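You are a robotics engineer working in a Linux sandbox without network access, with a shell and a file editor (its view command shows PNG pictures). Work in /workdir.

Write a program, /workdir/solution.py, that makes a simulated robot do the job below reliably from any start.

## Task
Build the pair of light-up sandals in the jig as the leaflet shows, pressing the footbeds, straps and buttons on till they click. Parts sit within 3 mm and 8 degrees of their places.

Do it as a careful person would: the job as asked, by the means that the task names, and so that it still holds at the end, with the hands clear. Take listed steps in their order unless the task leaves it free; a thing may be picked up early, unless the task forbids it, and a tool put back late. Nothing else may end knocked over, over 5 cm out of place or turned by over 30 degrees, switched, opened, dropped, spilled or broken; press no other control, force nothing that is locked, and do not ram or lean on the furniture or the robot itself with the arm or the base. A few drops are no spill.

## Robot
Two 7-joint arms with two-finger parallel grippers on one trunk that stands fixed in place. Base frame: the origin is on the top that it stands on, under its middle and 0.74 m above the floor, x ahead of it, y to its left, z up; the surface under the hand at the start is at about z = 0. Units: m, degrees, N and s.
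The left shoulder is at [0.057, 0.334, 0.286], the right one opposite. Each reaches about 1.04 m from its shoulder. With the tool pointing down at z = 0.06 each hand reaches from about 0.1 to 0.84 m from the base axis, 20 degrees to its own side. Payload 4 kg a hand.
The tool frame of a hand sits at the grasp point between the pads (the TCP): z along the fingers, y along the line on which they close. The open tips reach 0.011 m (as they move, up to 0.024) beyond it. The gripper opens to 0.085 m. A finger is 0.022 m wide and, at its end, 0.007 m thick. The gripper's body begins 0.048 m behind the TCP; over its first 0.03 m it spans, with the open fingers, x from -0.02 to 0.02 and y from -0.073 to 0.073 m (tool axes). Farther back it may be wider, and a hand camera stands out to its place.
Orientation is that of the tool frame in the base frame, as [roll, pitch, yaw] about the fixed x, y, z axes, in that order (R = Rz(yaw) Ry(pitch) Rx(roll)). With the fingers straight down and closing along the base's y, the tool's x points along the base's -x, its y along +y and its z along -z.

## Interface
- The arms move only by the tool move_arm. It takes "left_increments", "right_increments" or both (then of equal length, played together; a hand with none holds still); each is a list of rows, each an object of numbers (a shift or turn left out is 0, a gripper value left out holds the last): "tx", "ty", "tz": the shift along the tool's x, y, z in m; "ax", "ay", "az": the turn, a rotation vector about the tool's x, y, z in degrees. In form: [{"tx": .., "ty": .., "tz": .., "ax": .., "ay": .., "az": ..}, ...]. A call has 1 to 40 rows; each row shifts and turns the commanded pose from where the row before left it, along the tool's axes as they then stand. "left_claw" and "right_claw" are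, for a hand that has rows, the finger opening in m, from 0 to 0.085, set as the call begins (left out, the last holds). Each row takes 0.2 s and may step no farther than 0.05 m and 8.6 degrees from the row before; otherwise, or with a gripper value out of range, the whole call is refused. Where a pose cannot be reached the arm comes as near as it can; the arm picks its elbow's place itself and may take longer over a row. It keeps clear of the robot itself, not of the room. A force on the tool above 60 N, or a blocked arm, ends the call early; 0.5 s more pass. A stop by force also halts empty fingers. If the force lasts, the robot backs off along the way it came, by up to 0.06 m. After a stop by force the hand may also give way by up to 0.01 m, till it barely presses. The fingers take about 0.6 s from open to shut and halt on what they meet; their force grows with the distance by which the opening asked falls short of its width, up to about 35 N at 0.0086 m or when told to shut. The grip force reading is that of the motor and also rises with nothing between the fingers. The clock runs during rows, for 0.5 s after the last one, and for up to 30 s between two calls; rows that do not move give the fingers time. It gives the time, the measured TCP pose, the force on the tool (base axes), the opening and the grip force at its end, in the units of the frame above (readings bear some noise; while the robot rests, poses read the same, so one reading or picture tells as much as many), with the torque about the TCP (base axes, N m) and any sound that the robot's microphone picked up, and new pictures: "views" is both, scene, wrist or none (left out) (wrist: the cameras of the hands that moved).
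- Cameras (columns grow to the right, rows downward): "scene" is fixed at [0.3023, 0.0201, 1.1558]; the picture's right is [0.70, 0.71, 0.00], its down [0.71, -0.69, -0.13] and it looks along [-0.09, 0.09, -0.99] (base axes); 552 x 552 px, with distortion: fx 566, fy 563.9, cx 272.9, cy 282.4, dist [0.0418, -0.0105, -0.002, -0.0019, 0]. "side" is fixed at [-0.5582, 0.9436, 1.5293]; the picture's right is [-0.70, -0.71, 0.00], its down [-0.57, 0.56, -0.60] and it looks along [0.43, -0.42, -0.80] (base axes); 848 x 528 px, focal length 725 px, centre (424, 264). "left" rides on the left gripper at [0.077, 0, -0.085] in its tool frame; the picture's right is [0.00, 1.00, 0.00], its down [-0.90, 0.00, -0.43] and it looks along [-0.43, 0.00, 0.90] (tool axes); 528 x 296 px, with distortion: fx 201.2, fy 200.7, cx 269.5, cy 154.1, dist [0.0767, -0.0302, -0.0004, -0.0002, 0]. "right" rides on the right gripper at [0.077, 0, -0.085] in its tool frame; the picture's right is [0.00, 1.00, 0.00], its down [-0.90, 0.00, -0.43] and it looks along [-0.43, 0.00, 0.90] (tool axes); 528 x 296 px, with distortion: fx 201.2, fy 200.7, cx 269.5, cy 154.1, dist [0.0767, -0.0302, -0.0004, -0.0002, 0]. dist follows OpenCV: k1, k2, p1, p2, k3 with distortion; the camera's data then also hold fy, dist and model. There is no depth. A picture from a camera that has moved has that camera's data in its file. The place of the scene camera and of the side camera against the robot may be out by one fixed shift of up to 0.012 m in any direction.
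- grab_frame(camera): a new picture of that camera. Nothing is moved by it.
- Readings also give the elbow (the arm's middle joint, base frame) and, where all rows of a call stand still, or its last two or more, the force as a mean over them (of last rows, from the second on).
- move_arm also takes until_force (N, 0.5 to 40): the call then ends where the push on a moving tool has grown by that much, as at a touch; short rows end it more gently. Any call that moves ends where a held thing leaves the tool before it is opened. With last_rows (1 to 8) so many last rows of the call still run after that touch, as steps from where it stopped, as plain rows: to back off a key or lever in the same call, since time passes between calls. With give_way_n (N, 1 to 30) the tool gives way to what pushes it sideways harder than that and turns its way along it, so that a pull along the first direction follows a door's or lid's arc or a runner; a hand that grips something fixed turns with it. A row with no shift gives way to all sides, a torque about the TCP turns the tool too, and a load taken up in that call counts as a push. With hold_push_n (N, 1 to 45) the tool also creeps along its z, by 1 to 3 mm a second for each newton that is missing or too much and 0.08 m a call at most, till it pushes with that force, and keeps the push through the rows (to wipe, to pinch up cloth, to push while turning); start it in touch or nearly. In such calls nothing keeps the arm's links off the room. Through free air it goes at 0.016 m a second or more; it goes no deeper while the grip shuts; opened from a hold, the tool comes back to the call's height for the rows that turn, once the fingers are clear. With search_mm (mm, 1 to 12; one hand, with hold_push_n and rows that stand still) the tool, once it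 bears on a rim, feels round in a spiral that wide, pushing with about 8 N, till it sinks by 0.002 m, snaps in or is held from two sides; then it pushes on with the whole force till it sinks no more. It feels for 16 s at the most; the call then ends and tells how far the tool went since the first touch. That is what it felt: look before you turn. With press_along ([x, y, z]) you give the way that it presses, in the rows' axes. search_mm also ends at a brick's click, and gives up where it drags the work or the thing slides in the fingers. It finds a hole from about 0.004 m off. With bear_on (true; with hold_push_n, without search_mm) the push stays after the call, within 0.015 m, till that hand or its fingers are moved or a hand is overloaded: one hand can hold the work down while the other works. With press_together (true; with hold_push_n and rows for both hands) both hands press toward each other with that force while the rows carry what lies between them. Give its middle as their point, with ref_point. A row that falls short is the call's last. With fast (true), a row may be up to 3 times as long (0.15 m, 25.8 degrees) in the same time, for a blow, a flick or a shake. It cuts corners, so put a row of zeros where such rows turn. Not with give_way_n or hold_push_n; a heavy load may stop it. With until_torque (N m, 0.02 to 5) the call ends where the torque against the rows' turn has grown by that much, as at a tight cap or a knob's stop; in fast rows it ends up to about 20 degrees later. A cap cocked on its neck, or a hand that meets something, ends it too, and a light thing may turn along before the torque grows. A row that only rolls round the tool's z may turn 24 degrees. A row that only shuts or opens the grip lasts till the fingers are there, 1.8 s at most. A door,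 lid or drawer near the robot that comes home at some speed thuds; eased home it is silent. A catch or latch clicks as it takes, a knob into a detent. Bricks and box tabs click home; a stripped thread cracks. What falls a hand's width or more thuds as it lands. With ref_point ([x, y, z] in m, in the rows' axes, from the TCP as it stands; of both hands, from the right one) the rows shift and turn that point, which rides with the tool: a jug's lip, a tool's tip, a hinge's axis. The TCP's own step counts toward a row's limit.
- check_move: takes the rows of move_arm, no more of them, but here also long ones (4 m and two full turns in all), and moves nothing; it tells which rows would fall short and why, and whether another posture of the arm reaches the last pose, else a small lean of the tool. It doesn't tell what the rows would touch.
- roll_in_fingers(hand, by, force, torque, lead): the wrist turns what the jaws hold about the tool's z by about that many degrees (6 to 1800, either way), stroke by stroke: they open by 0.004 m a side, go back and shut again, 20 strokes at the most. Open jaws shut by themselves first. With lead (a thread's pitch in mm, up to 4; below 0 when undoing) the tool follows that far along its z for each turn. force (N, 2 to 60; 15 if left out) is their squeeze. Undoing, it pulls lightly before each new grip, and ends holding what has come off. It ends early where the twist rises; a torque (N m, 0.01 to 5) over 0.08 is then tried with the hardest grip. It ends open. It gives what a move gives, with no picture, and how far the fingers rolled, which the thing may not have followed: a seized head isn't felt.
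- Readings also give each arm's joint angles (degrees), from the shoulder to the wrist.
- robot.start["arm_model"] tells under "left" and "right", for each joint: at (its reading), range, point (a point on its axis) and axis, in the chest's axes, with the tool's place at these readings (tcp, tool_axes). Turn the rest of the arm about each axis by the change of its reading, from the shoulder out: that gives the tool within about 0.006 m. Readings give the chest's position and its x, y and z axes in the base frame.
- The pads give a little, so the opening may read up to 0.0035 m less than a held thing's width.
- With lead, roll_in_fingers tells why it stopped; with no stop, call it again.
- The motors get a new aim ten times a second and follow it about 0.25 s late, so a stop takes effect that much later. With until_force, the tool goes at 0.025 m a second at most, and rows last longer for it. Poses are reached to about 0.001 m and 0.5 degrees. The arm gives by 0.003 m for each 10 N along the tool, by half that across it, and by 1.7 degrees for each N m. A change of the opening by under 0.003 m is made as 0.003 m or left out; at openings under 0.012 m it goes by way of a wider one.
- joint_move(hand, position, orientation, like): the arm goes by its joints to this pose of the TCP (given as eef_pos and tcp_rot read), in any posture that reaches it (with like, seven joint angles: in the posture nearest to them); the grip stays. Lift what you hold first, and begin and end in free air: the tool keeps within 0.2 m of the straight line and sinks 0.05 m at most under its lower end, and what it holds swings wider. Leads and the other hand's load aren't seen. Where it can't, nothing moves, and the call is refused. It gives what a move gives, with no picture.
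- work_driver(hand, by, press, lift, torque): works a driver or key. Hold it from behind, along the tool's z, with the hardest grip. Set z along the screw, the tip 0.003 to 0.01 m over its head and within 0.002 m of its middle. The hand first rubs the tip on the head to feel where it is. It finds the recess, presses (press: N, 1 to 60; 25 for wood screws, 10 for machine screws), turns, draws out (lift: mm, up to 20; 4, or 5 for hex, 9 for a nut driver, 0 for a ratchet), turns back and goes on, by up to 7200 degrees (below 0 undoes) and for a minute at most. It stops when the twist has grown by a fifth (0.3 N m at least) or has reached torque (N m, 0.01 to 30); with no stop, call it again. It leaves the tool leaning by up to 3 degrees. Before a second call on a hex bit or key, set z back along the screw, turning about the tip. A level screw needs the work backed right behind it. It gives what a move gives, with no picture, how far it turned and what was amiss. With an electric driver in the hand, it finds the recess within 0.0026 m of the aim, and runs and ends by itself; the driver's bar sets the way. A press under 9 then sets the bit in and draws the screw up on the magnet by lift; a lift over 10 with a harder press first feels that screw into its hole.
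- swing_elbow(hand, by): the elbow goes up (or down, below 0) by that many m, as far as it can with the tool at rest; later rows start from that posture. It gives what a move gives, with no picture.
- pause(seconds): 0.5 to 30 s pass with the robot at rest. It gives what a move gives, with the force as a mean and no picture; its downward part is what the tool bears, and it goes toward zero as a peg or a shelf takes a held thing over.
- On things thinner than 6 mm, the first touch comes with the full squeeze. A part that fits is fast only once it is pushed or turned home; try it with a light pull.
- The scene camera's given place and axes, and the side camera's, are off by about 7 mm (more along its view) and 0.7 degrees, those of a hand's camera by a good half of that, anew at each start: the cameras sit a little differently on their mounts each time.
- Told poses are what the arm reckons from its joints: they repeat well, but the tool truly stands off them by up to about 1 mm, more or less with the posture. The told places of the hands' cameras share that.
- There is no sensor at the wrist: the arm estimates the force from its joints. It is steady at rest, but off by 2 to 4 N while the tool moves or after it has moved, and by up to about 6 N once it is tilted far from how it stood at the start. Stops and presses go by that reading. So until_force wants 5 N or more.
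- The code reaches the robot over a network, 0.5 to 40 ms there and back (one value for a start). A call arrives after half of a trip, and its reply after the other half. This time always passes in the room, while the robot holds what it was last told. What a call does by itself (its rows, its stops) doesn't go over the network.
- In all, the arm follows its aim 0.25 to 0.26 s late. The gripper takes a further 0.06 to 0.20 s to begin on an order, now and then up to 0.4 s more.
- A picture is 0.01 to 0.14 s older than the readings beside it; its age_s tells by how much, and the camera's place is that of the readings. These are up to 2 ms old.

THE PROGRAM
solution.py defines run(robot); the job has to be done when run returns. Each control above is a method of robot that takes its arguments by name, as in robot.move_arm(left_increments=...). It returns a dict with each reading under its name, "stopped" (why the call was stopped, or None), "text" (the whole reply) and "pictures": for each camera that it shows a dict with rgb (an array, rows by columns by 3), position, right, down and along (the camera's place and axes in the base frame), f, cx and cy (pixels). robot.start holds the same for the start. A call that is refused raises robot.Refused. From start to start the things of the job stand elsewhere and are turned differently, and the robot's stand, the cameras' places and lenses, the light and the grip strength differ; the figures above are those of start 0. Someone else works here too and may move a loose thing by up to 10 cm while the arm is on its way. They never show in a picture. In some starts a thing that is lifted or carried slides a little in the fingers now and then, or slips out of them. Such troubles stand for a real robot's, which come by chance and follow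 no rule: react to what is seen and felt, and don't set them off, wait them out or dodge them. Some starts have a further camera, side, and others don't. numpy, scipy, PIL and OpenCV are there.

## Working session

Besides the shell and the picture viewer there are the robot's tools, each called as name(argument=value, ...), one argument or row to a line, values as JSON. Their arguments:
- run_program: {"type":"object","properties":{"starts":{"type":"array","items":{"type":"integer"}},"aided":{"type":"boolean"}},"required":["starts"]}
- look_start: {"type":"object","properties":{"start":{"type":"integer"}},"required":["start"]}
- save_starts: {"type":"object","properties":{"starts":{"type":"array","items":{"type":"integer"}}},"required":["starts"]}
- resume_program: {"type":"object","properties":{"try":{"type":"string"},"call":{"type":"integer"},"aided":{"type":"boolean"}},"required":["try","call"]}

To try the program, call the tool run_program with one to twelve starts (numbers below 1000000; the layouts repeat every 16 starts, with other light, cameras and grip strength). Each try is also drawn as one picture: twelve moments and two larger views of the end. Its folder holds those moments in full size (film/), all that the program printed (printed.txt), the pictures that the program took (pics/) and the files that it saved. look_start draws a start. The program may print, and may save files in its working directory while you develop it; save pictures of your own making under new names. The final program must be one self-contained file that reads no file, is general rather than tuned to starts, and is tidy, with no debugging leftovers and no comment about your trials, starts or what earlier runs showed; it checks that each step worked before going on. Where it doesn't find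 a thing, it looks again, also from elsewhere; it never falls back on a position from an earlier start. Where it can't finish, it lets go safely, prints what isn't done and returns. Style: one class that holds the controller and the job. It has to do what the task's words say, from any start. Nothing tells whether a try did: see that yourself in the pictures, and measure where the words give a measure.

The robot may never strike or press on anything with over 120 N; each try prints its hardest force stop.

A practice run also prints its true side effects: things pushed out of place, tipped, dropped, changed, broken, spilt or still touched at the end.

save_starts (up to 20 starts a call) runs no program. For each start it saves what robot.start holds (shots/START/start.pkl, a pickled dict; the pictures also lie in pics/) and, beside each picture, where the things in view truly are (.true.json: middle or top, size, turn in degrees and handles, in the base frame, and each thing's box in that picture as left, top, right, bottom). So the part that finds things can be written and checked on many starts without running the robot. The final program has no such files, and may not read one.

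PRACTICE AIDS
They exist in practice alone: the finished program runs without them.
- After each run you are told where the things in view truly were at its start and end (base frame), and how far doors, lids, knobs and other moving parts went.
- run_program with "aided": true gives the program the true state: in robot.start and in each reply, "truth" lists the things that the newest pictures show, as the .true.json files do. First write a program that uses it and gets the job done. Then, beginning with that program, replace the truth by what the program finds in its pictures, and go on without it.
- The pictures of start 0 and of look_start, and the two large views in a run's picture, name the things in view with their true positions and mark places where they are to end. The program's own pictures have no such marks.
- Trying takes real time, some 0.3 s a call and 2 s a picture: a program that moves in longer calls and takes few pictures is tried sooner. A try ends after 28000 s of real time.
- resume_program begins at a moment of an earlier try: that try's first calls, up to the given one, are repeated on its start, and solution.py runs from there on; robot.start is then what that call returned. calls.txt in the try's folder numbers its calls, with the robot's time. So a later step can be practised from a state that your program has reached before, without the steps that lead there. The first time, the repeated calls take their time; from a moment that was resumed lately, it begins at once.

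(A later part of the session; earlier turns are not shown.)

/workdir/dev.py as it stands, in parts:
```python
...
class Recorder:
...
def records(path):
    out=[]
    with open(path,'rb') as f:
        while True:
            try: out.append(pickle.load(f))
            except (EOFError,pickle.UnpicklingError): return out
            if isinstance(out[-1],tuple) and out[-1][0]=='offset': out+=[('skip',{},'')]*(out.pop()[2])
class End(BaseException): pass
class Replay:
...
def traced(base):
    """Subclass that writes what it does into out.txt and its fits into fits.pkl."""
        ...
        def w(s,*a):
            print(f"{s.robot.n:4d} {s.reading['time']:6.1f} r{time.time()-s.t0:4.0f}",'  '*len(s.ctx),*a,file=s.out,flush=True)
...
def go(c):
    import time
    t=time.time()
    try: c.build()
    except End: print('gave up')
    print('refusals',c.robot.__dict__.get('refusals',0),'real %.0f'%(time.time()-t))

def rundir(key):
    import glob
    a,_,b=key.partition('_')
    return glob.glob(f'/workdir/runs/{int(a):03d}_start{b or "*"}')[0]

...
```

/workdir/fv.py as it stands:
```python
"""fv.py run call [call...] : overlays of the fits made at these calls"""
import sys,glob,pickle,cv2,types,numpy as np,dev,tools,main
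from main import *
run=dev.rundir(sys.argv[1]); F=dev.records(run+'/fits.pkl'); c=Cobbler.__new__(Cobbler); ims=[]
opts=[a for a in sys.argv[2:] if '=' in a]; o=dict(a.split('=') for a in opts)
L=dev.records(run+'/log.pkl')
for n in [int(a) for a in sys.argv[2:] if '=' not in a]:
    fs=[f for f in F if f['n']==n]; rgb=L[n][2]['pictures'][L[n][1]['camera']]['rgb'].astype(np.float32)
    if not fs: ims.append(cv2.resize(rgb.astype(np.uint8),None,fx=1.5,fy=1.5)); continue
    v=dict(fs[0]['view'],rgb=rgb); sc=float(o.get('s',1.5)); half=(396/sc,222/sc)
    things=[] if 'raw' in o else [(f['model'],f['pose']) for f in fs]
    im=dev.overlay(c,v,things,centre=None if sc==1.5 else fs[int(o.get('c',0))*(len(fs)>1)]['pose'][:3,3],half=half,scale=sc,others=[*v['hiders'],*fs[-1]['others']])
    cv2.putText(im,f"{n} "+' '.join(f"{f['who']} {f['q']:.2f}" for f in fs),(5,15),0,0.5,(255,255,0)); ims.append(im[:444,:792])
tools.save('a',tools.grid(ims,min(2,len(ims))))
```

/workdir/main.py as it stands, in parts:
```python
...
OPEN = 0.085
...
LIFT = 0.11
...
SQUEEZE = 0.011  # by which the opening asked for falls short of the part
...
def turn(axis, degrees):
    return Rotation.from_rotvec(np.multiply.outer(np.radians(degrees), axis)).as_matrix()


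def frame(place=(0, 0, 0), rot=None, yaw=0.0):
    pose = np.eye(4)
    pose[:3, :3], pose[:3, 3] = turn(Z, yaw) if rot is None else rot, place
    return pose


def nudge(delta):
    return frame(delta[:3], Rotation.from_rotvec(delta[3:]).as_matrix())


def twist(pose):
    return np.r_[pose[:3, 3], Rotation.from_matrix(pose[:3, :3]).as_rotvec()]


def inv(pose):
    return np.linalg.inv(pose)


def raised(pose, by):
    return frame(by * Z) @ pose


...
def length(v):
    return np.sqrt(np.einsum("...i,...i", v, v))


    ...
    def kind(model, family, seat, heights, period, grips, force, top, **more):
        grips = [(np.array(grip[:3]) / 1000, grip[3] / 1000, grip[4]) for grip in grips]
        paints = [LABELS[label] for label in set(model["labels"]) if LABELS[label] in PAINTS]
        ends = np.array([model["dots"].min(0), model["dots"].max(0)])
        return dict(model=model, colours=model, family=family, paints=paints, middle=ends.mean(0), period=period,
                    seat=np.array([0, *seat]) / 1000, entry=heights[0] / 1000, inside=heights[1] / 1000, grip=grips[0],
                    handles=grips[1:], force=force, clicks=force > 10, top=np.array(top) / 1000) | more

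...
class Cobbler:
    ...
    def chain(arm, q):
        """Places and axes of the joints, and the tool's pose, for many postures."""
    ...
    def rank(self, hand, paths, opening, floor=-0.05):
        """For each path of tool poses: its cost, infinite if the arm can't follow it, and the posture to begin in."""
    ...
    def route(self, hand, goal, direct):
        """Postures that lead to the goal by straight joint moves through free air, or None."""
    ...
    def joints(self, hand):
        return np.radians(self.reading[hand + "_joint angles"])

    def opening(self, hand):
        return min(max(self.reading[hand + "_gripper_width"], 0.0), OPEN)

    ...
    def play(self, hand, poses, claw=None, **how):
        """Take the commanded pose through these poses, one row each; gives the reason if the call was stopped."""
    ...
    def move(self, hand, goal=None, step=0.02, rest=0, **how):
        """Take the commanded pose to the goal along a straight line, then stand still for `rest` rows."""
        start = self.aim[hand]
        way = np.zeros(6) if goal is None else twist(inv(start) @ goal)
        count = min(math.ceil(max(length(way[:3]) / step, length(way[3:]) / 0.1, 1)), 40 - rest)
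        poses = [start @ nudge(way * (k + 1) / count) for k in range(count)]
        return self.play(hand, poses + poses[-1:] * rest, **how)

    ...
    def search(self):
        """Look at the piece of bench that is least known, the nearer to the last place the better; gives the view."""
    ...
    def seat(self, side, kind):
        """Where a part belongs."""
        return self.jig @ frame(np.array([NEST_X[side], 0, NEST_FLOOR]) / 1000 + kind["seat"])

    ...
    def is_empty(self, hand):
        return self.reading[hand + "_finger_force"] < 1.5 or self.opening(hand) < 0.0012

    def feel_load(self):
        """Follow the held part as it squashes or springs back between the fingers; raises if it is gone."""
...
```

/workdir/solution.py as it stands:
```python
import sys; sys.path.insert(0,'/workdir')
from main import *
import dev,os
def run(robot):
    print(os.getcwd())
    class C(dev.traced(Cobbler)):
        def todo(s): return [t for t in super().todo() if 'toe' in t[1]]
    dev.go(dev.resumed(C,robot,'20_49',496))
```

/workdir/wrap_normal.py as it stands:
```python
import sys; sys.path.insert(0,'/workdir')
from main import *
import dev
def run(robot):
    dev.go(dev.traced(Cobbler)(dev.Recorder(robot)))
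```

```bash
cd /workdir; cat > harness.py <<'E'
"""Development only: lets go of parts in mid-carry, to try the recoveries."""
import os,re,numpy as np,dev
from main import *
class Fail(BaseException): pass
def dropper(base,chance=0.7,only=None,seed=None):
    class D(base):
        patience=10**6
        def __init__(s,robot):
            base.__init__(s,robot); s.plan=None; s.rng=np.random.default_rng(seed or int(re.search(r'(\d+)_start(\d+)',os.getcwd()).expand(r'\1\2'))); s.log=[]; s.stats=[]
        def note(s,*a):
            s.w('NOTE',*a); s.log.append(f"#{s.robot.n} "+str(a[0]).split(': ')[-1][:28])
            if s.ctx and len(s.log)>7: raise Fail()
        def drop(s,phase):
            if not s.held or s.plan!=phase: return
            s.plan=None; held,s.held=s.held,None; hand=held['hand']; s.w('DROP',phase); s.dropped=s.robot.n,phase
            d=turn(Z,s.rng.uniform(0,360))@X*s.rng.uniform(0,0.07)*(phase!='low'); goal=frame(d)@s.aim[hand]
            if phase!='low': goal=goal@frame(rot=turn(Y,s.rng.uniform(-20,20)))@frame(rot=turn(X,s.rng.uniform(-10,10)))
            if not np.isfinite(s.rank(hand,[[s.aim[hand],goal]],OPEN)[0][0]): goal=s.aim[hand]
            start=s.aim[hand]; way=twist(inv(start)@goal); n=max(int(length(way[3:])/0.12)+1,4)
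            s.play(hand,[start@nudge(way*(k+1)/n) for k in range(n)]+[goal],claw=max(held['width'],s.opening(hand))+0.004)
            s.move(hand,claw=held['width']-SQUEEZE,rest=3); s.held=held; s.feel_load()
        def travel(s,hand,tool,posture):
            s.drop('lift')
            if s.held and s.plan=='way':
                way=s.route(hand,posture,True)
                if way:
                    q=s.joints(hand); q=q+(way[0]-q)*s.rng.uniform(0.2,0.9); pose=s.chain(s.arms[hand],q[None])[2][0]
                    base.travel(s,hand,pose,q); s.drop('way')
            return base.travel(s,hand,tool,posture)
        def align(s,side,hand,kind):
            s.drop('over')
            if s.plan=='low':
                s.move(hand,raised(s.aim[hand],-s.rng.uniform(0,LIFT-s.seat(side,kind)[2,3]-0.03))); s.drop('low')
            return base.align(s,side,hand,kind)
        def install(s,side,kind):
            s.log=[]; s.dropped=None; t=s.reading['time']; n=s.robot.n; ok=True
            s.plan=s.rng.choice(['lift','way','over','low'],p=[0.3,0.35,0.2,0.15]) if s.rng.uniform()<chance and (not only or re.search(only,kind['name'])) else None
            try: base.install(s,side,kind)
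            except (Fail,RuntimeError):
                ok=False; s.sandals[side][kind['name']]=dict(kind=kind,pose=s.seat(side,kind)); s.fallen=False; s.hindrance=None
            dt=s.reading['time']-t; s.stats.append((bool(s.dropped),ok,dt)); s.w('RESULT',ok,side,kind['name'],s.dropped,'%.0f s'%dt,s.log)
            if not ok or len(s.log)>1+bool(s.dropped): print('ok' if ok else 'FAIL',n,side[0],kind['name'].split()[-1 if kind['period']==360 and 'heel' not in kind['name'] else 0],s.dropped and s.dropped[1],'%.0fs'%dt,'; '.join(s.log[bool(s.dropped):][:3]),len(s.log))
            if sum(not x[1] for x in s.stats)>2: raise dev.End()
        def build(s):
            try: base.build(s)
            finally: print('drops',sum(x[0] for x in s.stats),'failed',sum(not x[1] for x in s.stats),'of',len(s.stats))
    return D
E
cat > wrap_drop.py <<'E'
import sys; sys.path.insert(0,'/workdir')
from main import *
import dev,harness
def run(robot):
    dev.go(harness.dropper(dev.traced(Cobbler))(dev.Recorder(robot)))
E
cp wrap_drop.py solution.py
```

```text
(no output)
```

run_program(
  starts=[47,65,50,51,52,53,54,56,61,58],
  aided=true,
)

```text
start 47: the program ran to its end; ended at 4304 s after 2736 calls; force stops 0; side effects: none; picture: runs/025_start47/film.png
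truly, at the start (base frame, m): left outsole middle [0.311, 0.357, 0.009], turned -99.0 degrees; light module middle [0.253, 0.565, 0.004], turned -75.0 degrees; arch shank middle [0.215, 0.623, 0.004], turned -106.0 degrees; ball cushion middle [0.451, 0.452, 0.004], turned 156.0 degrees; right outsole middle [0.161, 0.006, 0.009], turned -112.0 degrees; light module middle [0.206, -0.242, 0.004], turned -169.0 degrees; arch shank middle [0.117, -0.194, 0.004], turned -79.0 degrees; ball cushion middle [0.417, -0.007, 0.004], turned -145.0 degrees; left footbed middle [0.25, -0.119, 0.005], turned -97.0 degrees; toe strap middle [0.161, 0.699, 0.025], turned -41.0 degrees; flower button middle [0.17, 0.456, 0.005], turned -78.0 degrees; instep strap middle [0.417, 0.601, 0.03], turned 50.0 degrees; round button middle [0.317, 0.696, 0.005], turned -129.0 degrees; heel strap middle [0.074, 0.521, 0.023], turned -171.0 degrees; right footbed middle [0.302, 0.486, 0.005], turned -106.0 degrees; toe strap middle [0.028, -0.211, 0.025], turned 84.0 degrees
truly, at the end (base frame, m): left outsole middle [0.275, 0.223, 0.019], turned -90.0 degrees; light module middle [0.22, 0.223, 0.019], turned 90.0 degrees; arch shank middle [0.265, 0.117, 0.019], turned 90.0 degrees; ball cushion middle [0.316, 0.223, 0.019], turned 133.0 degrees; right outsole middle [0.275, 0.117, 0.019], turned -90.0 degrees; light module middle [0.22, 0.117, 0.019], turned -90.0 degrees; arch shank middle [0.265, 0.223, 0.019], turned -90.0 degrees; ball cushion middle [0.316, 0.117, 0.019], turned -144.0 degrees; left footbed middle [0.275, 0.223, 0.029], turned -91.0 degrees; toe strap middle [0.314, 0.117, 0.044], turned -89.0 degrees; flower button middle [0.338, 0.169, 0.024], turned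 -70.0 degrees; instep strap middle [0.272, 0.223, 0.049], turned -90.0 degrees; round button middle [0.272, 0.223, 0.08], turned 143.0 degrees; heel strap middle [0.21, 0.223, 0.042], turned -90.0 degrees; right footbed middle [0.275, 0.117, 0.029], turned -90.0 degrees; toe strap middle [0.028, -0.211, 0.025], turned 84.0 degrees
ok 605 r footbed lift 184s #627 it slipped out of the finger; #657 it has slid in the fingers 3
FAIL 694 l toe None 1263s #841 it doesn't go into its seat; #994 it doesn't go into its seat; #1147 it doesn't go into its seat 8
FAIL 2332 l flower way 426s #2423 its seat isn't where it shou; #2448 its seat isn't where it shou; #2473 its seat isn't where it shou 8
FAIL 2574 r flower over 365s #2661 it slipped out of the finger; #2679 the fingers didn't get hold ; #2692 no hand can get at it 8
drops 12 failed 3 of 20
gave up
refusals 1 real 4875

start 65: the program ran to its end; ended at 4808 s after 2276 calls; force stops 0; side effects: none; picture: runs/025_start65/film.png
truly, at the start (base frame, m): left outsole middle [0.272, 0.24, 0.009], turned -92.0 degrees; light module middle [0.092, 0.41, 0.004], turned -144.0 degrees; arch shank middle [0.248, 0.574, 0.004], turned -110.0 degrees; ball cushion middle [0.009, 0.466, 0.004], turned -24.0 degrees; right outsole middle [0.316, -0.083, 0.009], turned -91.0 degrees; light module middle [0.266, -0.425, 0.004], turned -28.0 degrees; arch shank middle [0.168, -0.404, 0.004], turned -49.0 degrees; ball cushion middle [0.493, -0.369, 0.004], turned 133.0 degrees; left footbed middle [0.216, -0.212, 0.005], turned -123.0 degrees; toe strap middle [0.116, 0.585, 0.025], turned 108.0 degrees; flower button middle [0.195, 0.435, 0.005], turned -122.0 degrees; instep strap middle [0.417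, 0.279, 0.03], turned 43.0 degrees; round button middle [0.212, 0.508, 0.005], turned -42.0 degrees; heel strap middle [0.333, 0.498, 0.023], turned -97.0 degrees; right footbed middle [0.345, 0.384, 0.005], turned -89.0 degrees; toe strap middle [0.187, -0.495, 0.025], turned -164.0 degrees
truly, at the end (base frame, m): left outsole middle [0.276, 0.123, 0.019], turned -90.0 degrees; light module middle [0.22, 0.123, 0.019], turned -90.0 degrees; arch shank middle [0.265, 0.123, 0.019], turned -90.0 degrees; ball cushion middle [0.317, 0.123, 0.019], turned -17.0 degrees; right outsole middle [0.276, 0.017, 0.019], turned -90.0 degrees; light module middle [0.22, 0.017, 0.019], turned 90.0 degrees; arch shank middle [0.266, 0.017, 0.019], turned 91.0 degrees; ball cushion middle [0.317, 0.017, 0.019], turned -77.0 degrees; left footbed middle [0.276, 0.123, 0.029], turned -91.0 degrees; toe strap middle [0.315, 0.122, 0.044], turned -90.0 degrees; flower button middle [0.315, 0.122, 0.069], turned 151.0 degrees; instep strap middle [0.273, 0.123, 0.049], turned 90.0 degrees; round button middle [0.273, 0.123, 0.08], turned -100.0 degrees; heel strap middle [0.21, 0.123, 0.042], turned -90.0 degrees; right footbed middle [0.276, 0.017, 0.029], turned -90.0 degrees; toe strap middle [0.315, 0.017, 0.044], turned -90.0 degrees
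ok 64 r outsole way 417s #91 the fingers didn't get hold ; #136 no hand can get at it 3
FAIL 258 r light low 472s #314 it slipped out of the finger; #339 it slipped out of the finger; #376 it slipped out of the finger 8
ok 452 l arch over 366s #488 it slipped out of the finger; #532 it slipped out of the finger 3
ok 1014 r toe low 450s #1076 it slipped out of the finger; #1166 it has slid in the fingers 3
ok 1938 r round way 479s #1970 the fingers didn't get hold ; #1983 no hand can get at it; #1994 no hand can get at it 6
drops 16 failed 1 of 20
refusals 4 real 4978

start 50: the program ran to its end; ended at 4874 s after 1846 calls; force stops 0; side effects: none; picture: runs/025_start50/film.png
truly, at the start (base frame, m): left outsole middle [0.221, 0.24, 0.009], turned -84.0 degrees; light module middle [0.016, 0.403, 0.004], turned -157.0 degrees; arch shank middle [0.263, 0.512, 0.004], turned -122.0 degrees; ball cushion middle [0.062, 0.566, 0.004], turned 129.0 degrees; right outsole middle [0.158, -0.094, 0.009], turned -116.0 degrees; light module middle [-0.004, -0.133, 0.004], turned -159.0 degrees; arch shank middle [0.189, -0.346, 0.004], turned -57.0 degrees; ball cushion middle [-0.006, -0.215, 0.004], turned 157.0 degrees; left footbed middle [0.208, -0.242, 0.005], turned -94.0 degrees; toe strap middle [0.396, 0.301, 0.025], turned 108.0 degrees; flower button middle [0.362, 0.193, 0.005], turned -51.0 degrees; instep strap middle [0.248, 0.582, 0.03], turned 123.0 degrees; round button middle [0.261, 0.454, 0.005], turned -20.0 degrees; heel strap middle [0.366, 0.507, 0.023], turned -32.0 degrees; right footbed middle [0.216, 0.389, 0.005], turned -98.0 degrees; toe strap middle [0.35, -0.255, 0.025], turned -6.0 degrees
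truly, at the end (base frame, m): left outsole middle [0.277, 0.123, 0.019], turned -90.0 degrees; light module middle [0.221, 0.124, 0.019], turned 90.0 degrees; arch shank middle [0.266, 0.123, 0.019], turned 90.0 degrees; ball cushion middle [0.318, 0.124, 0.019], turned 112.0 degrees; right outsole middle [0.277, 0.017, 0.019], turned -90.0 degrees; light module middle [0.221, 0.018, 0.019], turned -90.0 degrees; arch shank middle [0.266, 0.017, 0.019], turned -90.0 degrees; ball cushion middle [0.318, 0.017, 0.019], turned -142.0 degrees; left footbed middle [0.277, 0.123, 0.029], turned -90.0 degrees; toe strap middle [0.316, 0.123, 0.044], turned 90.0 degrees; flower button middle [0.362, 0.193, 0.005], turned -51.0 degrees; instep strap middle [0.274, 0.123, 0.049], turned 91.0 degrees; round button middle [0.3, 0.224, 0.008], turned -87.0 degrees; heel strap middle [0.274, 0.205, 0.031], turned -74.0 degrees; right footbed middle [0.277, 0.017, 0.03], turned -90.0 degrees; toe strap middle [0.316, 0.017, 0.044], turned 89.0 degrees
ok 38 l outsole over 1068s #91 no hand can get at it; #146 no hand can get at it; #219 no hand can get at it 4
FAIL 783 r footbed low 381s #834 it has slid in the fingers; #835 it slipped out of the finger; #852 it slipped out of the finger 8
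FAIL 1206 l heel way 453s #1240 the fingers didn't get hold ; #1255 the fingers didn't get hold ; #1273 the fingers didn't get hold  8
FAIL 1535 r round None 945s #1581 it isn't where it was; #1629 it isn't where it was; #1646 the fingers didn't get hold  4
drops 11 failed 3 of 18
gave up
refusals 2 real 4855

start 51: the program ran to its end; ended at 4013 s after 1836 calls; force stops 0; side effects: as heel l on the floor; picture: runs/025_start51/film.png
truly, at the start (base frame, m): left outsole middle [0.22, 0.098, 0.009], turned -91.0 degrees; light module middle [0.343, 0.029, 0.004], turned -167.0 degrees; arch shank middle [0.079, 0.256, 0.004], turned -124.0 degrees; ball cushion middle [0.457, 0.208, 0.004], turned -83.0 degrees; right outsole middle [0.274, -0.233, 0.009], turned -87.0 degrees; light module middle [-0.029, -0.453, 0.004], turned -149.0 degrees; arch shank middle [0.215, -0.541, 0.004], turned -110.0 degrees; ball cushion middle [0.084, -0.454, 0.004], turned -155.0 degrees; left footbed middle [0.25, -0.356, 0.005], turned -65.0 degrees; toe strap middle [0.152, 0.465, 0.025], turned -31.0 degrees; flower button middle [0.428, 0.327, 0.005], turned -178.0 degrees; instep strap middle [-0.055, 0.159, 0.03], turned 126.0 degrees; round button middle [0.235, 0.3, 0.005], turned -81.0 degrees; heel strap middle [-0.067, 0.339, 0.023], turned -169.0 degrees; right footbed middle [0.26, 0.23, 0.005], turned -102.0 degrees; toe strap middle [0.155, -0.622, 0.025], turned 86.0 degrees
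truly, at the end (base frame, m): left outsole middle [0.227, -0.027, 0.019], turned -90.0 degrees; light module middle [0.171, -0.027, 0.019], turned 91.0 degrees; ball cushion middle [0.268, -0.027, 0.019], turned -19.0 degrees; right outsole middle [0.227, -0.133, 0.019], turned -90.0 degrees; light module middle [0.171, -0.133, 0.019], turned 91.0 degrees; arch shank middle [0.216, -0.133, 0.019], turned 90.0 degrees; left footbed middle [0.227, -0.027, 0.032], turned -90.0 degrees; toe strap middle [0.266, -0.027, 0.044], turned -90.0 degrees; flower button middle [0.428, 0.327, 0.005], turned -178.0 degrees; instep strap middle [0.421, 0.105, 0.026], turned 137.0 degrees; round button middle [0.235, 0.3, 0.005], turned -81.0 degrees; heel strap middle [-0.133, 1.289, -0.721], turned -54.0 degrees; right footbed middle [0.227, -0.133, 0.029], turned -90.0 degrees; toe strap middle [0.266, -0.133, 0.044], turned -90.0 degrees; flower button middle [0.378, -0.39, 0.005], turned 150.0 degrees; instep strap middle [0.224, -0.133, 0.049], turned -90.0 degrees
ok 391 r arch over 213s #419 no hand can get at it; #429 no hand can get at it 3
FAIL 609 l footbed way 959s #680 it doesn't sit in its seat; #749 it doesn't sit in its seat; #819 it doesn't sit in its seat 8
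FAIL 1343 l instep lift 437s #1410 it isn't where it was; #1444 it isn't where it was; #1455 no hand can get at it 8
FAIL 1710 r heel None 429s  0
drops 13 failed 3 of 16
gave up
refusals 2 real 4337

start 52: the program ran to its end; ended at 4692 s after 2035 calls; force stops 0; side effects: as instep r is still touched; picture: runs/025_start52/film.png
truly, at the start (base frame, m): left outsole middle [0.277, 0.146, 0.009], turned -105.0 degrees; light module middle [0.233, 0.487, 0.004], turned -132.0 degrees; arch shank middle [0.166, 0.462, 0.004], turned -95.0 degrees; ball cushion middle [0.412, 0.001, 0.004], turned -57.0 degrees; right outsole middle [0.241, -0.221, 0.009], turned -95.0 degrees; light module middle [0.123, -0.419, 0.004], turned 166.0 degrees; arch shank middle [0.221, -0.426, 0.004], turned -102.0 degrees; ball cushion middle [0.345, -0.54, 0.004], turned 91.0 degrees; left footbed middle [0.296, -0.331, 0.005], turned -93.0 degrees; toe strap middle [0.24, 0.349, 0.025], turned -49.0 degrees; flower button middle [0.475, 0.289, 0.005], turned 29.0 degrees; instep strap middle [0.079, 0.248, 0.03], turned 173.0 degrees; round button middle [0.418, 0.263, 0.005], turned -20.0 degrees; heel strap middle [0.346, 0.454, 0.023], turned 127.0 degrees; right footbed middle [0.251, 0.258, 0.005], turned -90.0 degrees; toe strap middle [0.44, -0.464, 0.025], turned -35.0 degrees
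truly, at the end (base frame, m): left outsole middle [0.276, 0.024, 0.019], turned -90.0 degrees; light module middle [0.22, 0.023, 0.019], turned 90.0 degrees; arch shank middle [0.265, 0.023, 0.019], turned 90.0 degrees; ball cushion middle [0.317, 0.024, 0.019], turned -57.0 degrees; right outsole middle [0.288, -0.15, 0.022], turned -122.0 degrees; light module middle [0.24, -0.122, 0.029], turned 58.0 degrees; arch shank middle [0.279, -0.145, 0.023], turned 59.0 degrees; ball cushion middle [0.313, -0.172, 0.027], turned 119.0 degrees; left footbed middle [0.276, 0.024, 0.029], turned -90.0 degrees; toe strap middle [0.315, 0.023, 0.044], turned -90.0 degrees; flower button middle [0.475, 0.289, 0.005], turned 29.0 degrees; instep strap middle [0.273, 0.024, 0.049], turned -90.0 degrees; round button middle [0.418, 0.263, 0.005], turned -20.0 degrees; heel strap middle [0.346, 0.454, 0.023], turned 127.0 degrees; right footbed middle [0.33, 0.18, 0.005], turned -89.0 degrees; toe strap middle [0.335, -0.235, 0.01], turned 3.0 degrees
ok 332 l arch over 328s #402 it isn't where it was; #430 the fingers didn't get hold ; #442 no hand can get at it 6
FAIL 686 r footbed over 764s #745 its seat isn't where it shou; #770 its seat isn't where it shou; #831 its seat isn't where it shou 7
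FAIL 1172 r toe low 790s #1238 its seat isn't where it shou; #1263 its seat isn't where it shou 3
FAIL 1539 r instep way 1337s #1748 it isn't where it was; #1941 its seat isn't where it shou; #1966 its seat isn't where it shou 6
drops 12 failed 3 of 14
gave up
refusals 1 real 4810

start 53: the program ran to its end; ended at 3464 s after 1634 calls; force stops 0; side effects: as instep l on the floor; picture: runs/025_start53/film.png
truly, at the start (base frame, m): left outsole middle [0.274, 0.087, 0.009], turned -91.0 degrees; light module middle [0.163, 0.368, 0.004], turned -150.0 degrees; arch shank middle [0.284, 0.366, 0.004], turned -107.0 degrees; ball cushion middle [0.346, 0.323, 0.004], turned -56.0 degrees; right outsole middle [0.274, -0.257, 0.009], turned -86.0 degrees; light module middle [0.323, -0.54, 0.004], turned 86.0 degrees; arch shank middle [0.176, -0.544, 0.004], turned -102.0 degrees; ball cushion middle [0.468, -0.373, 0.004], turned 174.0 degrees; left footbed middle [0.294, -0.36, 0.005], turned -91.0 degrees; toe strap middle [0.401, 0.055, 0.025], turned 68.0 degrees; flower button middle [0.293, 0.287, 0.005], turned -30.0 degrees; instep strap middle [0.082, 0.057, 0.03], turned 36.0 degrees; round button middle [0.115, -0.003, 0.005], turned -167.0 degrees; heel strap middle [0.153, 0.244, 0.023], turned 52.0 degrees; right footbed middle [0.29, 0.19, 0.005], turned -83.0 degrees; toe strap middle [0.217, -0.438, 0.025], turned -159.0 degrees
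truly, at the end (base frame, m): left outsole middle [0.277, -0.026, 0.019], turned -90.0 degrees; light module middle [0.221, -0.027, 0.019], turned -91.0 degrees; arch shank middle [0.266, -0.027, 0.019], turned 91.0 degrees; ball cushion middle [0.318, -0.027, 0.019], turned -30.0 degrees; right outsole middle [0.276, -0.133, 0.019], turned -90.0 degrees; arch shank middle [0.265, -0.133, 0.019], turned 91.0 degrees; ball cushion middle [0.316, -0.132, 0.019], turned 144.0 degrees; left footbed middle [0.277, -0.026, 0.029], turned -90.0 degrees; toe strap middle [0.316, -0.027, 0.044], turned 90.0 degrees; flower button middle [0.316, -0.027, 0.069], turned -90.0 degrees; instep strap middle [0.524, 0.038, -0.73], turned -167.0 degrees; round button middle [0.274, -0.026, 0.08], turned 147.0 degrees; heel strap middle [0.211, -0.026, 0.042], turned -90.0 degrees; right footbed middle [0.276, -0.133, 0.029], turned -89.0 degrees; toe strap middle [0.315, -0.133, 0.044], turned -89.0 degrees; flower button middle [0.315, -0.133, 0.069], turned -149.0 degrees
FAIL 1098 r instep None 301s  0
FAIL 1379 r round None 300s #1396 its seat isn't where it shou; #1421 its seat isn't where it shou; #1446 its seat isn't where it shou 8
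drops 10 failed 2 of 20
refusals 3 real 3567

start 54: the program ran to its end; ended at 2665 s after 1100 calls; force stops 0; side effects: none; picture: runs/025_start54/film.png
truly, at the start (base frame, m): left outsole middle [0.169, 0.041, 0.009], turned -79.0 degrees; light module middle [0.365, 0.261, 0.004], turned -112.0 degrees; arch shank middle [0.274, 0.322, 0.004], turned -88.0 degrees; ball cushion middle [0.306, 0.241, 0.004], turned -173.0 degrees; right outsole middle [0.212, -0.318, 0.009], turned -86.0 degrees; light module middle [0.283, -0.663, 0.004], turned 122.0 degrees; arch shank middle [0.126, -0.544, 0.004], turned -53.0 degrees; ball cushion middle [-0.014, -0.459, 0.004], turned 115.0 degrees; left footbed middle [0.237, -0.436, 0.005], turned -86.0 degrees; toe strap middle [0.35, 0.051, 0.025], turned 133.0 degrees; flower button middle [0.123, 0.141, 0.005], turned -104.0 degrees; instep strap middle [0.395, 0.149, 0.03], turned -62.0 degrees; round button middle [0.055, 0.17, 0.005], turned -141.0 degrees; heel strap middle [0.204, 0.257, 0.023], turned 6.0 degrees; right footbed middle [0.24, 0.153, 0.005], turned -87.0 degrees; toe strap middle [0.101, -0.424, 0.025], turned -24.0 degrees
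truly, at the end (base frame, m): left outsole middle [0.276, -0.077, 0.019], turned -90.0 degrees; light module middle [0.22, -0.077, 0.019], turned 90.0 degrees; arch shank middle [0.266, -0.077, 0.019], turned -90.0 degrees; ball cushion middle [0.317, -0.077, 0.019], turned -90.0 degrees; right outsole middle [0.277, -0.183, 0.019], turned -90.0 degrees; light module middle [0.22, -0.183, 0.019], turned 90.0 degrees; left footbed middle [0.276, -0.077, 0.029], turned -90.0 degrees; toe strap middle [0.112, -0.43, 0.028], turned -116.0 degrees; flower button middle [0.123, 0.141, 0.005], turned -104.0 degrees; instep strap middle [0.273, -0.077, 0.049], turned -90.0 degrees; round button middle [0.055, 0.17, 0.005], turned -141.0 degrees; heel strap middle [0.204, 0.257, 0.023], turned 6.0 degrees; right footbed middle [0.277, -0.183, 0.029], turned -90.0 degrees; toe strap middle [0.101, -0.424, 0.025], turned -24.0 degrees; flower button middle [0.269, -0.583, 0.005], turned -92.0 degrees; instep strap middle [0.688, 0.126, 0.01], turned 74.0 degrees
FAIL 577 l toe way 954s #628 it isn't where it was; #701 it slipped out of the finger; #857 it isn't where it was 8
FAIL 878 r toe None 0s #878 no hand can get at it; #878 no hand can get at it; #878 no hand can get at it 8
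FAIL 912 r instep lift 538s #1011 it isn't where it was 2
drops 6 failed 3 of 14
gave up
refusals 5 real 3056

start 56: the program ran to its end; ended at 2384 s after 1192 calls; force stops 0; side effects: none; picture: runs/025_start56/film.png
truly, at the start (base frame, m): left outsole middle [0.237, 0.232, 0.009], turned -96.0 degrees; light module middle [0.377, 0.322, 0.004], turned 105.0 degrees; arch shank middle [0.319, 0.493, 0.004], turned -131.0 degrees; ball cushion middle [0.387, 0.543, 0.004], turned -122.0 degrees; right outsole middle [0.281, -0.094, 0.009], turned -86.0 degrees; light module middle [0.187, -0.3, 0.004], turned 132.0 degrees; arch shank middle [0.274, -0.35, 0.004], turned -102.0 degrees; ball cushion middle [0.339, -0.331, 0.004], turned -140.0 degrees; left footbed middle [0.294, -0.209, 0.005], turned -72.0 degrees; toe strap middle [0.146, 0.556, 0.025], turned -17.0 degrees; flower button middle [0.33, 0.446, 0.005], turned -77.0 degrees; instep strap middle [0.266, 0.603, 0.03], turned 112.0 degrees; round button middle [0.467, 0.44, 0.005], turned -59.0 degrees; heel strap middle [0.094, 0.465, 0.023], turned -106.0 degrees; right footbed middle [0.256, 0.336, 0.005], turned -96.0 degrees; toe strap middle [0.196, -0.461, 0.025], turned -45.0 degrees
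truly, at the end (base frame, m): left outsole middle [0.275, 0.123, 0.019], turned -91.0 degrees; light module middle [0.219, 0.124, 0.019], turned 90.0 degrees; arch shank middle [0.264, 0.123, 0.019], turned 89.0 degrees; ball cushion middle [0.317, 0.123, 0.019], turned -89.0 degrees; right outsole middle [0.276, 0.017, 0.019], turned -90.0 degrees; left footbed middle [0.275, 0.123, 0.029], turned -91.0 degrees; toe strap middle [0.314, 0.123, 0.044], turned -90.0 degrees; flower button middle [0.314, 0.123, 0.069], turned 90.0 degrees; instep strap middle [0.272, 0.123, 0.049], turned 89.0 degrees; round button middle [0.272, 0.123, 0.08], turned -120.0 degrees; heel strap middle [0.21, 0.124, 0.042], turned -91.0 degrees; right footbed middle [0.276, 0.017, 0.029], turned -90.0 degrees; toe strap middle [0.315, 0.016, 0.044], turned -90.0 degrees; flower button middle [0.315, 0.016, 0.069], turned 151.0 degrees; instep strap middle [0.273, 0.017, 0.049], turned 90.0 degrees; round button middle [0.273, 0.017, 0.08], turned 52.0 degrees
drops 14 failed 0 of 20
refusals 1 real 2578

start 61: the program ran to its end; ended at 3921 s after 1708 calls; force stops 0; side effects: none; picture: runs/025_start61/film.png
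truly, at the start (base frame, m): left outsole middle [0.297, 0.143, 0.009], turned -105.0 degrees; light module middle [0.197, 0.41, 0.004], turned 103.0 degrees; arch shank middle [0.34, 0.45, 0.004], turned -67.0 degrees; ball cushion middle [0.433, 0.26, 0.004], turned 11.0 degrees; right outsole middle [0.23, -0.216, 0.009], turned -91.0 degrees; light module middle [0.1, -0.248, 0.004], turned 171.0 degrees; arch shank middle [0.142, -0.444, 0.004], turned -48.0 degrees; ball cushion middle [0.409, -0.21, 0.004], turned -11.0 degrees; left footbed middle [0.262, -0.339, 0.005], turned -98.0 degrees; toe strap middle [0.075, 0.119, 0.025], turned 30.0 degrees; flower button middle [0.451, 0.108, 0.005], turned -105.0 degrees; instep strap middle [0.252, 0.52, 0.03], turned -77.0 degrees; round button middle [0.028, 0.229, 0.005], turned -51.0 degrees; heel strap middle [0.51, 0.295, 0.023], turned -83.0 degrees; right footbed middle [0.289, 0.308, 0.005], turned -63.0 degrees; toe strap middle [0.462, -0.333, 0.025], turned -26.0 degrees
truly, at the end (base frame, m): left outsole middle [0.277, 0.023, 0.019], turned -90.0 degrees; light module middle [0.221, 0.023, 0.019], turned 90.0 degrees; arch shank middle [0.266, 0.023, 0.019], turned 90.0 degrees; ball cushion middle [0.318, 0.022, 0.019], turned -38.0 degrees; right outsole middle [0.277, -0.083, 0.019], turned -90.0 degrees; light module middle [0.221, -0.084, 0.019], turned 90.0 degrees; arch shank middle [0.32, 0.164, 0.004], turned -133.0 degrees; ball cushion middle [0.318, -0.084, 0.019], turned -11.0 degrees; left footbed middle [0.277, 0.023, 0.029], turned -90.0 degrees; toe strap middle [0.075, 0.119, 0.025], turned 30.0 degrees; flower button middle [0.451, 0.108, 0.005], turned -105.0 degrees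; instep strap middle [0.274, 0.023, 0.049], turned -90.0 degrees; round button middle [0.274, 0.023, 0.08], turned 31.0 degrees; heel strap middle [0.211, 0.023, 0.042], turned -91.0 degrees; right footbed middle [0.277, -0.083, 0.029], turned -90.0 degrees; toe strap middle [0.316, -0.084, 0.044], turned -90.0 degrees
FAIL 490 r arch None 568s #524 it slipped out of the finger; #547 the fingers didn't get hold ; #589 the fingers didn't get hold  8
FAIL 903 l toe None 366s #918 it isn't where it was; #931 it isn't where it was; #944 it isn't where it was 8
ok 1011 r toe lift 298s #1042 it has slid in the fingers; #1043 it slipped out of the finger 3
FAIL 1563 r round over 427s  1
drops 13 failed 3 of 18
gave up
refusals 0 real 3953

start 58: the program ran to its end; ended at 4150 s after 2189 calls; force stops 0; side effects: none; picture: runs/025_start58/film.png
truly, at the start (base frame, m): left outsole middle [0.191, 0.047, 0.009], turned -83.0 degrees; light module middle [0.111, 0.26, 0.004], turned -69.0 degrees; arch shank middle [0.336, 0.246, 0.004], turned -125.0 degrees; ball cushion middle [0.423, 0.355, 0.004], turned -4.0 degrees; right outsole middle [0.23, -0.29, 0.009], turned -81.0 degrees; light module middle [0.124, -0.491, 0.004], turned -15.0 degrees; arch shank middle [0.215, -0.531, 0.004], turned -109.0 degrees; ball cushion middle [0.11, -0.564, 0.004], turned 177.0 degrees; left footbed middle [0.242, -0.409, 0.005], turned -110.0 degrees; toe strap middle [0.406, 0.088, 0.025], turned 125.0 degrees; flower button middle [0.35, 0.423, 0.005], turned 107.0 degrees; instep strap middle [0.319, 0.169, 0.03], turned 33.0 degrees; round button middle [0.43, -0.117, 0.005], turned -4.0 degrees; heel strap middle [0.456, 0.26, 0.023],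 turned 175.0 degrees; right footbed middle [0.187, 0.172, 0.005], turned -90.0 degrees; toe strap middle [0.276, -0.665, 0.025], turned 25.0 degrees
truly, at the end (base frame, m): left outsole middle [0.277, -0.077, 0.019], turned -90.0 degrees; light module middle [0.221, -0.077, 0.019], turned -90.0 degrees; arch shank middle [0.267, -0.077, 0.019], turned -90.0 degrees; ball cushion middle [0.318, -0.077, 0.019], turned -65.0 degrees; right outsole middle [0.276, -0.183, 0.019], turned -90.0 degrees; light module middle [0.22, -0.182, 0.019], turned -90.0 degrees; arch shank middle [0.265, -0.182, 0.019], turned -90.0 degrees; ball cushion middle [0.317, -0.182, 0.019], turned -154.0 degrees; left footbed middle [0.276, -0.183, 0.029], turned 91.0 degrees; toe strap middle [0.316, -0.077, 0.044], turned 90.0 degrees; flower button middle [0.316, -0.077, 0.069], turned 32.0 degrees; instep strap middle [0.274, -0.077, 0.049], turned 90.0 degrees; round button middle [0.274, -0.077, 0.08], turned -126.0 degrees; heel strap middle [0.211, -0.077, 0.042], turned -90.0 degrees; right footbed middle [0.187, 0.172, 0.005], turned -90.0 degrees; toe strap middle [0.315, -0.182, 0.044], turned 90.0 degrees
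FAIL 521 l footbed low 372s #579 it slipped out of the finger 2
FAIL 653 r footbed None 693s #736 it has slid in the fingers; #814 it doesn't sit in its seat; #833 it slipped out of the finger 8
ok 1550 l round None 635s #1562 it slipped out of the finger; #1750 it doesn't go into its seat; #1901 it doesn't go into its seat 3
drops 13 failed 2 of 20
refusals 3 real 4689
```

```bash
cd /workdir; cp wrap_normal.py solution.py; cat so.py tmp/tr.py tmp/crop.py; grep -h RESULT runs/025_*/out.txt | awk '{print}' | grep -c "("
```

```text
"""so.py run from to [regex] : compact log"""
import sys,glob,re
run=__import__("dev").rundir(sys.argv[1]); a,b=int(sys.argv[2]),int(sys.argv[3])
for l in open(run+'/out.txt'):
    n=int(l[:4])
    if a<=n<=b and (len(sys.argv)<5 or re.search(sys.argv[4],l)):
        t=re.sub(r'\s+',' ',l[18:]).replace('[ ','[').replace(' ]',']').strip()
        print(n,t[:170])
"""tr.py run name from to: truth of things with that name, when they change; with the tool"""
import sys,dev,main,numpy as np
run,name,a,b=sys.argv[1],sys.argv[2],int(sys.argv[3]),int(sys.argv[4])
L=dev.records(dev.rundir(run)+'/log.pkl'); seen=set(); last=None
for i,(nm,kw,out) in enumerate(L):
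    if isinstance(out,str) or not a<=i<=b: continue
    if 'left_eef_pos' in out: last=out
    for t in out.get('truth') or []:
        if name in str(t.get('name')):
            key=(t['name'],tuple(t['centre']),t['yaw'],t['tilt'])
            if key in seen: continue
            seen.add(key); h=min(('left','right'),key=lambda h:np.linalg.norm(np.array(last[h+'_eef_pos'])-t['centre'])) if last else 'left'
            rel=main.Rotation.from_euler('xyz',last[h+'_tcp_rot'],degrees=True).inv().apply(np.array(t['centre'])-last[h+'_eef_pos'])*1e3 if last else 0
            print(i,nm[:5],'t%.0f'%last['time'] if last else '',t['name'],(np.array(t['centre'])*1e3).round().astype(int),'yaw',t['yaw'],'tilt',t['tilt'],t['foot_top_z'],'in tool',np.round(rel).astype(int) if np.linalg.norm(rel)<90 else '-',str(out.get('stopped') or '')[:50],out.get('heard') or '')
"""crop.py RUN zoom half  call:x,y,z ... : zoomed crops around room points (mm)"""
import sys,dev,main,numpy as np,types,cv2,tools,glob,pickle
from main import *
run=sys.argv[1]; zoom=float(sys.argv[2]); half=int(sys.argv[3]); d=dev.rundir(run); L=dev.records(d+'/log.pkl')
c=dev.offline(run,sorted(int(f.split('_')[-1][:-4]) for f in glob.glob(d+'/state_*'))[0]); ims=[]
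for a in sys.argv[4:]:
    n,p=a.split(':'); n=int(n); p=np.array(p.split(','),float)/1000
    while L[n][0]!='grab_frame': n+=1
    k=n
    while isinstance(L[k][2],str) or 'left_eef_pos' not in L[k][2]: k-=1
    c.reading=L[k][2]; cam=L[n][1]['camera']; v=c.as_view(cam,L[n][2]['pictures'][cam])
    im=dev.overlay(c,v,[],centre=p,half=half,scale=zoom); cv2.putText(im,str(n),(3,12),0,0.45,(255,255,0)); ims.append(im)
tools.save('a',tools.grid(ims,min(len(ims),int(1300//ims[0].shape[1]))))
120
```

```bash
cd /workdir; cat > st.py <<'E'
"""st.py run n [to] [name=regex] : story of the install that begins at call n"""
import sys,re,dev,main,numpy as np
d=dev.rundir(sys.argv[1]); a=int(sys.argv[2]); o=dict(x.split('=') for x in sys.argv[3:] if '=' in x); b=[int(x) for x in sys.argv[3:] if '=' not in x]; b=b[0] if b else None
ev=[]; name=None; started=False
for l in open(d+'/out.txt'):
    n=int(l[:4]); t=re.sub(r'\s+',' ',l[18:]).replace('[ ','[').replace(' ]',']').strip()
    if '====' in t and n<=a and not (started and n>a): name=t.split('==== ')[1].split(' ',1)[1]; ev=[]; started=n==a
    elif '====' in t and (b is None or n>b): b=b or n; break
    if n<a or (b and n>b): continue
    if re.search(o.get('show','NOTE|DROP|> pick|> place|set_aside|STUDY|> search|fit|> enter|press_from_above$'),t) or ' grasp ' in l or 'stopped' in t or 'heard' in t:
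        t=re.sub(r'err \[.*?\] F \[.*?\] ','',t); t=re.sub(r'(\d+\.\d)\d+',r'\1',t) if 'fit' not in t else re.sub(r'(q\d\.\d\d).*? at',r'\1 at',t); t=t.replace('stopped in row','row').replace("{'stopped': ",'').replace('the force on the tool changed by as much as was asked','force')
        t=re.sub(r'NOTE .*?sandal: ','NOTE ',t)
        if ev and (t.startswith('> search') and ev[-1][1].startswith('> search')): ev[-1]=(ev[-1][0],ev[-1][1]+'+')
        elif ev and t.startswith('grasp') and ev[-1][1].startswith('grasp'): ev[-1]=(n,t[:100])
        else: ev.append((n,t[:100]))
L=dev.records(d+'/log.pkl'); seen=[]; last=None; pat=o.get('name',name.replace('left ','').replace('right ',''))
for i,(nm,kw,out) in enumerate(L[:(b or len(L))+1]):
    if isinstance(out,str): continue
    if 'left_eef_pos' in out: last=out
    for t in out.get('truth') or []:
        if re.search(pat,str(t.get('name'))):
            c=np.array(t['centre'])*1e3; near=min(np.linalg.norm(np.array(last[h+'_eef_pos'])*1e3-c) if last[h+'_finger_force']>1 else 999 for h in('left','right'))
            key=np.r_[c,t['yaw']/3,t['tilt']/3]
            if (near<70 and 'all' not in o) or any(abs(key-k).max()<2.5 for k in seen): continue
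            seen.append(key)
            if i>=a: ev.append((i+0.5,f"      TRUE {t['name']} {c.round().astype(int)} yaw {t['yaw']:.0f} tilt {t['tilt']}"))
print(name)
for n,t in sorted(ev,key=lambda e:e[0])[:int(o.get('max',70))]: print(int(n),t)
E
./py st.py 25_47 605 max=50; ./py st.py 25_47 694 850
```

```text
right footbed
606 > pick [294.3 479.0] -104 worth 0.6
616 fit look_closely q0.38 at [301.3 485.03 0.] -103.1
622 grasp l z26.5 w40.8 g 13.6
625 fit see_load q0.58 at [304.81 484.49 112.35] -103.4
625 NOTE it has slid in the fingers
625 > set_aside
625 DROP lift
626 drop l z138.6 w50.8 g 0.1 {'heard': 'thud'}
626       TRUE right footbed [309 458   5] yaw -124 tilt 0
627 NOTE it slipped out of the fingers
627 > search
641 > pick [307.9 458.0] -122 worth 1.0
646 fit look_closely q0.40 at [307.67 458.01 0.] -120.2
652 grasp l z27.0 w40.8 g 14.3
655 fit see_load q0.50 at [310.09 456.5 112.59] -120.6
655 > place
657 fit see_load q0.63 at [277.74 117.22 109.76] -88.0
657 NOTE it has slid in the fingers
657 > set_aside
661 put_down l z27.3 w40.8 g 12.9 "row 11 (left hand): force; the commanded pose now lies on the row's l
662       TRUE right footbed [207 -70   5] yaw -90 tilt 0
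664 > pick [210.8 -70.2] -88 worth 1.0
669 fit look_closely q0.52 at [210.67 -70.66 0.] -87.0
673 grasp l z26.8 w41.1 g 17.0
676 fit see_load q0.73 at [210.93 -71.03 111.97] -86.5
676 > place
678 fit see_load q0.66 at [275.77 116.92 110.5] -89.7
678 fit see_seat q0.00 at [275.03 116.89 10.99] -89.9
681 fit see_load q0.55 at [275.74 116.38 37.44] -89.3
681 fit see_seat q0.78 at [278.22 116.74 11.23] -88.7
681 > enter home z 50.8
691 push l z50.0 w46.7 g 36.9 {'heard': 'snap'}
693       TRUE right footbed [275 117  29] yaw -91 tilt 0
toe strap
694 > pick [152.6 695.0] 141 worth 0.3
703 fit look_closely q0.83 at [160.47 700.28 0.] 141.1
707 grasp l z55.6 w16.8 g 13.5
710 fit see_load q0.31 at [159.49 700.63 112.5] 140.9
710 > place
712 fit see_load q0.28 at [314.52 224.16 110.01] 89.9
712 fit see_seat q0.77 at [276.88 222.31 11.11] -87.2
715 fit see_load q0.34 at [316.22 225. 37.12] 92.9
715 fit see_seat q0.62 at [277.03 224.11 11.28] -87.4
715 > enter home z 74.5
841 NOTE it doesn't go into its seat
842 > set_aside
846 put_down l z55.2 w22.4 g 32.4 "row 11 (left hand): force; the commanded pose now lies on the row's l
847       TRUE toe strap [243 -73  25] yaw -135 tilt 0
849 > search
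```

```bash
cd /workdir; ./py fv.py 25_47 616 676 712 715; python3 so.py 25_47 0 700 'fit' | awk '{print $1,$3,$4}' | tr '\n' ';' | cut -c1-2500
```

```text
57 look_closely q0.03;59 look_again q0.04;71 look_again q0.82;73 look_closely q0.55;93 look_closely q0.94;100 see_load q0.72;102 see_load q0.92;102 see_seat q0.91;105 see_load q0.97;105 see_seat q0.99;123 confirm q0.96;128 look_closely q0.95;135 see_load q0.51;137 see_load q0.65;137 see_seat q0.95;140 see_load q0.79;140 see_seat q1.00;158 confirm q0.94;167 look_closely q0.90;194 look_closely q0.63;213 look_closely q0.83;220 see_load q0.55;222 see_load q0.65;222 see_seat q0.91;225 see_seat q0.97;249 look_closely q0.56;256 see_load q0.34;276 look_closely q0.70;283 see_load q0.23;285 see_load q0.28;285 see_seat q0.94;288 see_seat q0.76;314 look_closely q0.71;340 look_closely q0.86;359 look_closely q0.68;366 see_load q0.73;368 see_load q0.82;368 see_seat q0.97;371 see_seat q0.99;391 look_closely q0.90;398 see_load q0.55;420 look_closely q1.00;427 see_load q0.55;429 see_load q0.59;429 see_seat q0.97;432 see_seat q0.79;454 look_closely q0.86;461 see_load q0.49;463 see_load q0.44;463 see_seat q0.88;466 see_seat q0.51;485 look_closely q0.86;492 see_load q0.39;512 look_closely q0.88;519 see_load q0.32;521 see_load q0.26;521 see_seat q0.88;524 see_seat q0.58;543 look_closely q0.97;550 see_load q0.96;568 look_closely q0.99;575 see_load q0.99;577 see_load q0.96;577 see_seat q0.96;580 see_load q0.92;580 see_seat q0.93;616 look_closely q0.38;625 see_load q0.58;646 look_closely q0.40;655 see_load q0.50;657 see_load q0.63;669 look_closely q0.52;676 see_load q0.73;678 see_load q0.66;678 see_seat q0.00;681 see_load q0.55;681 see_seat q0.78;
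```

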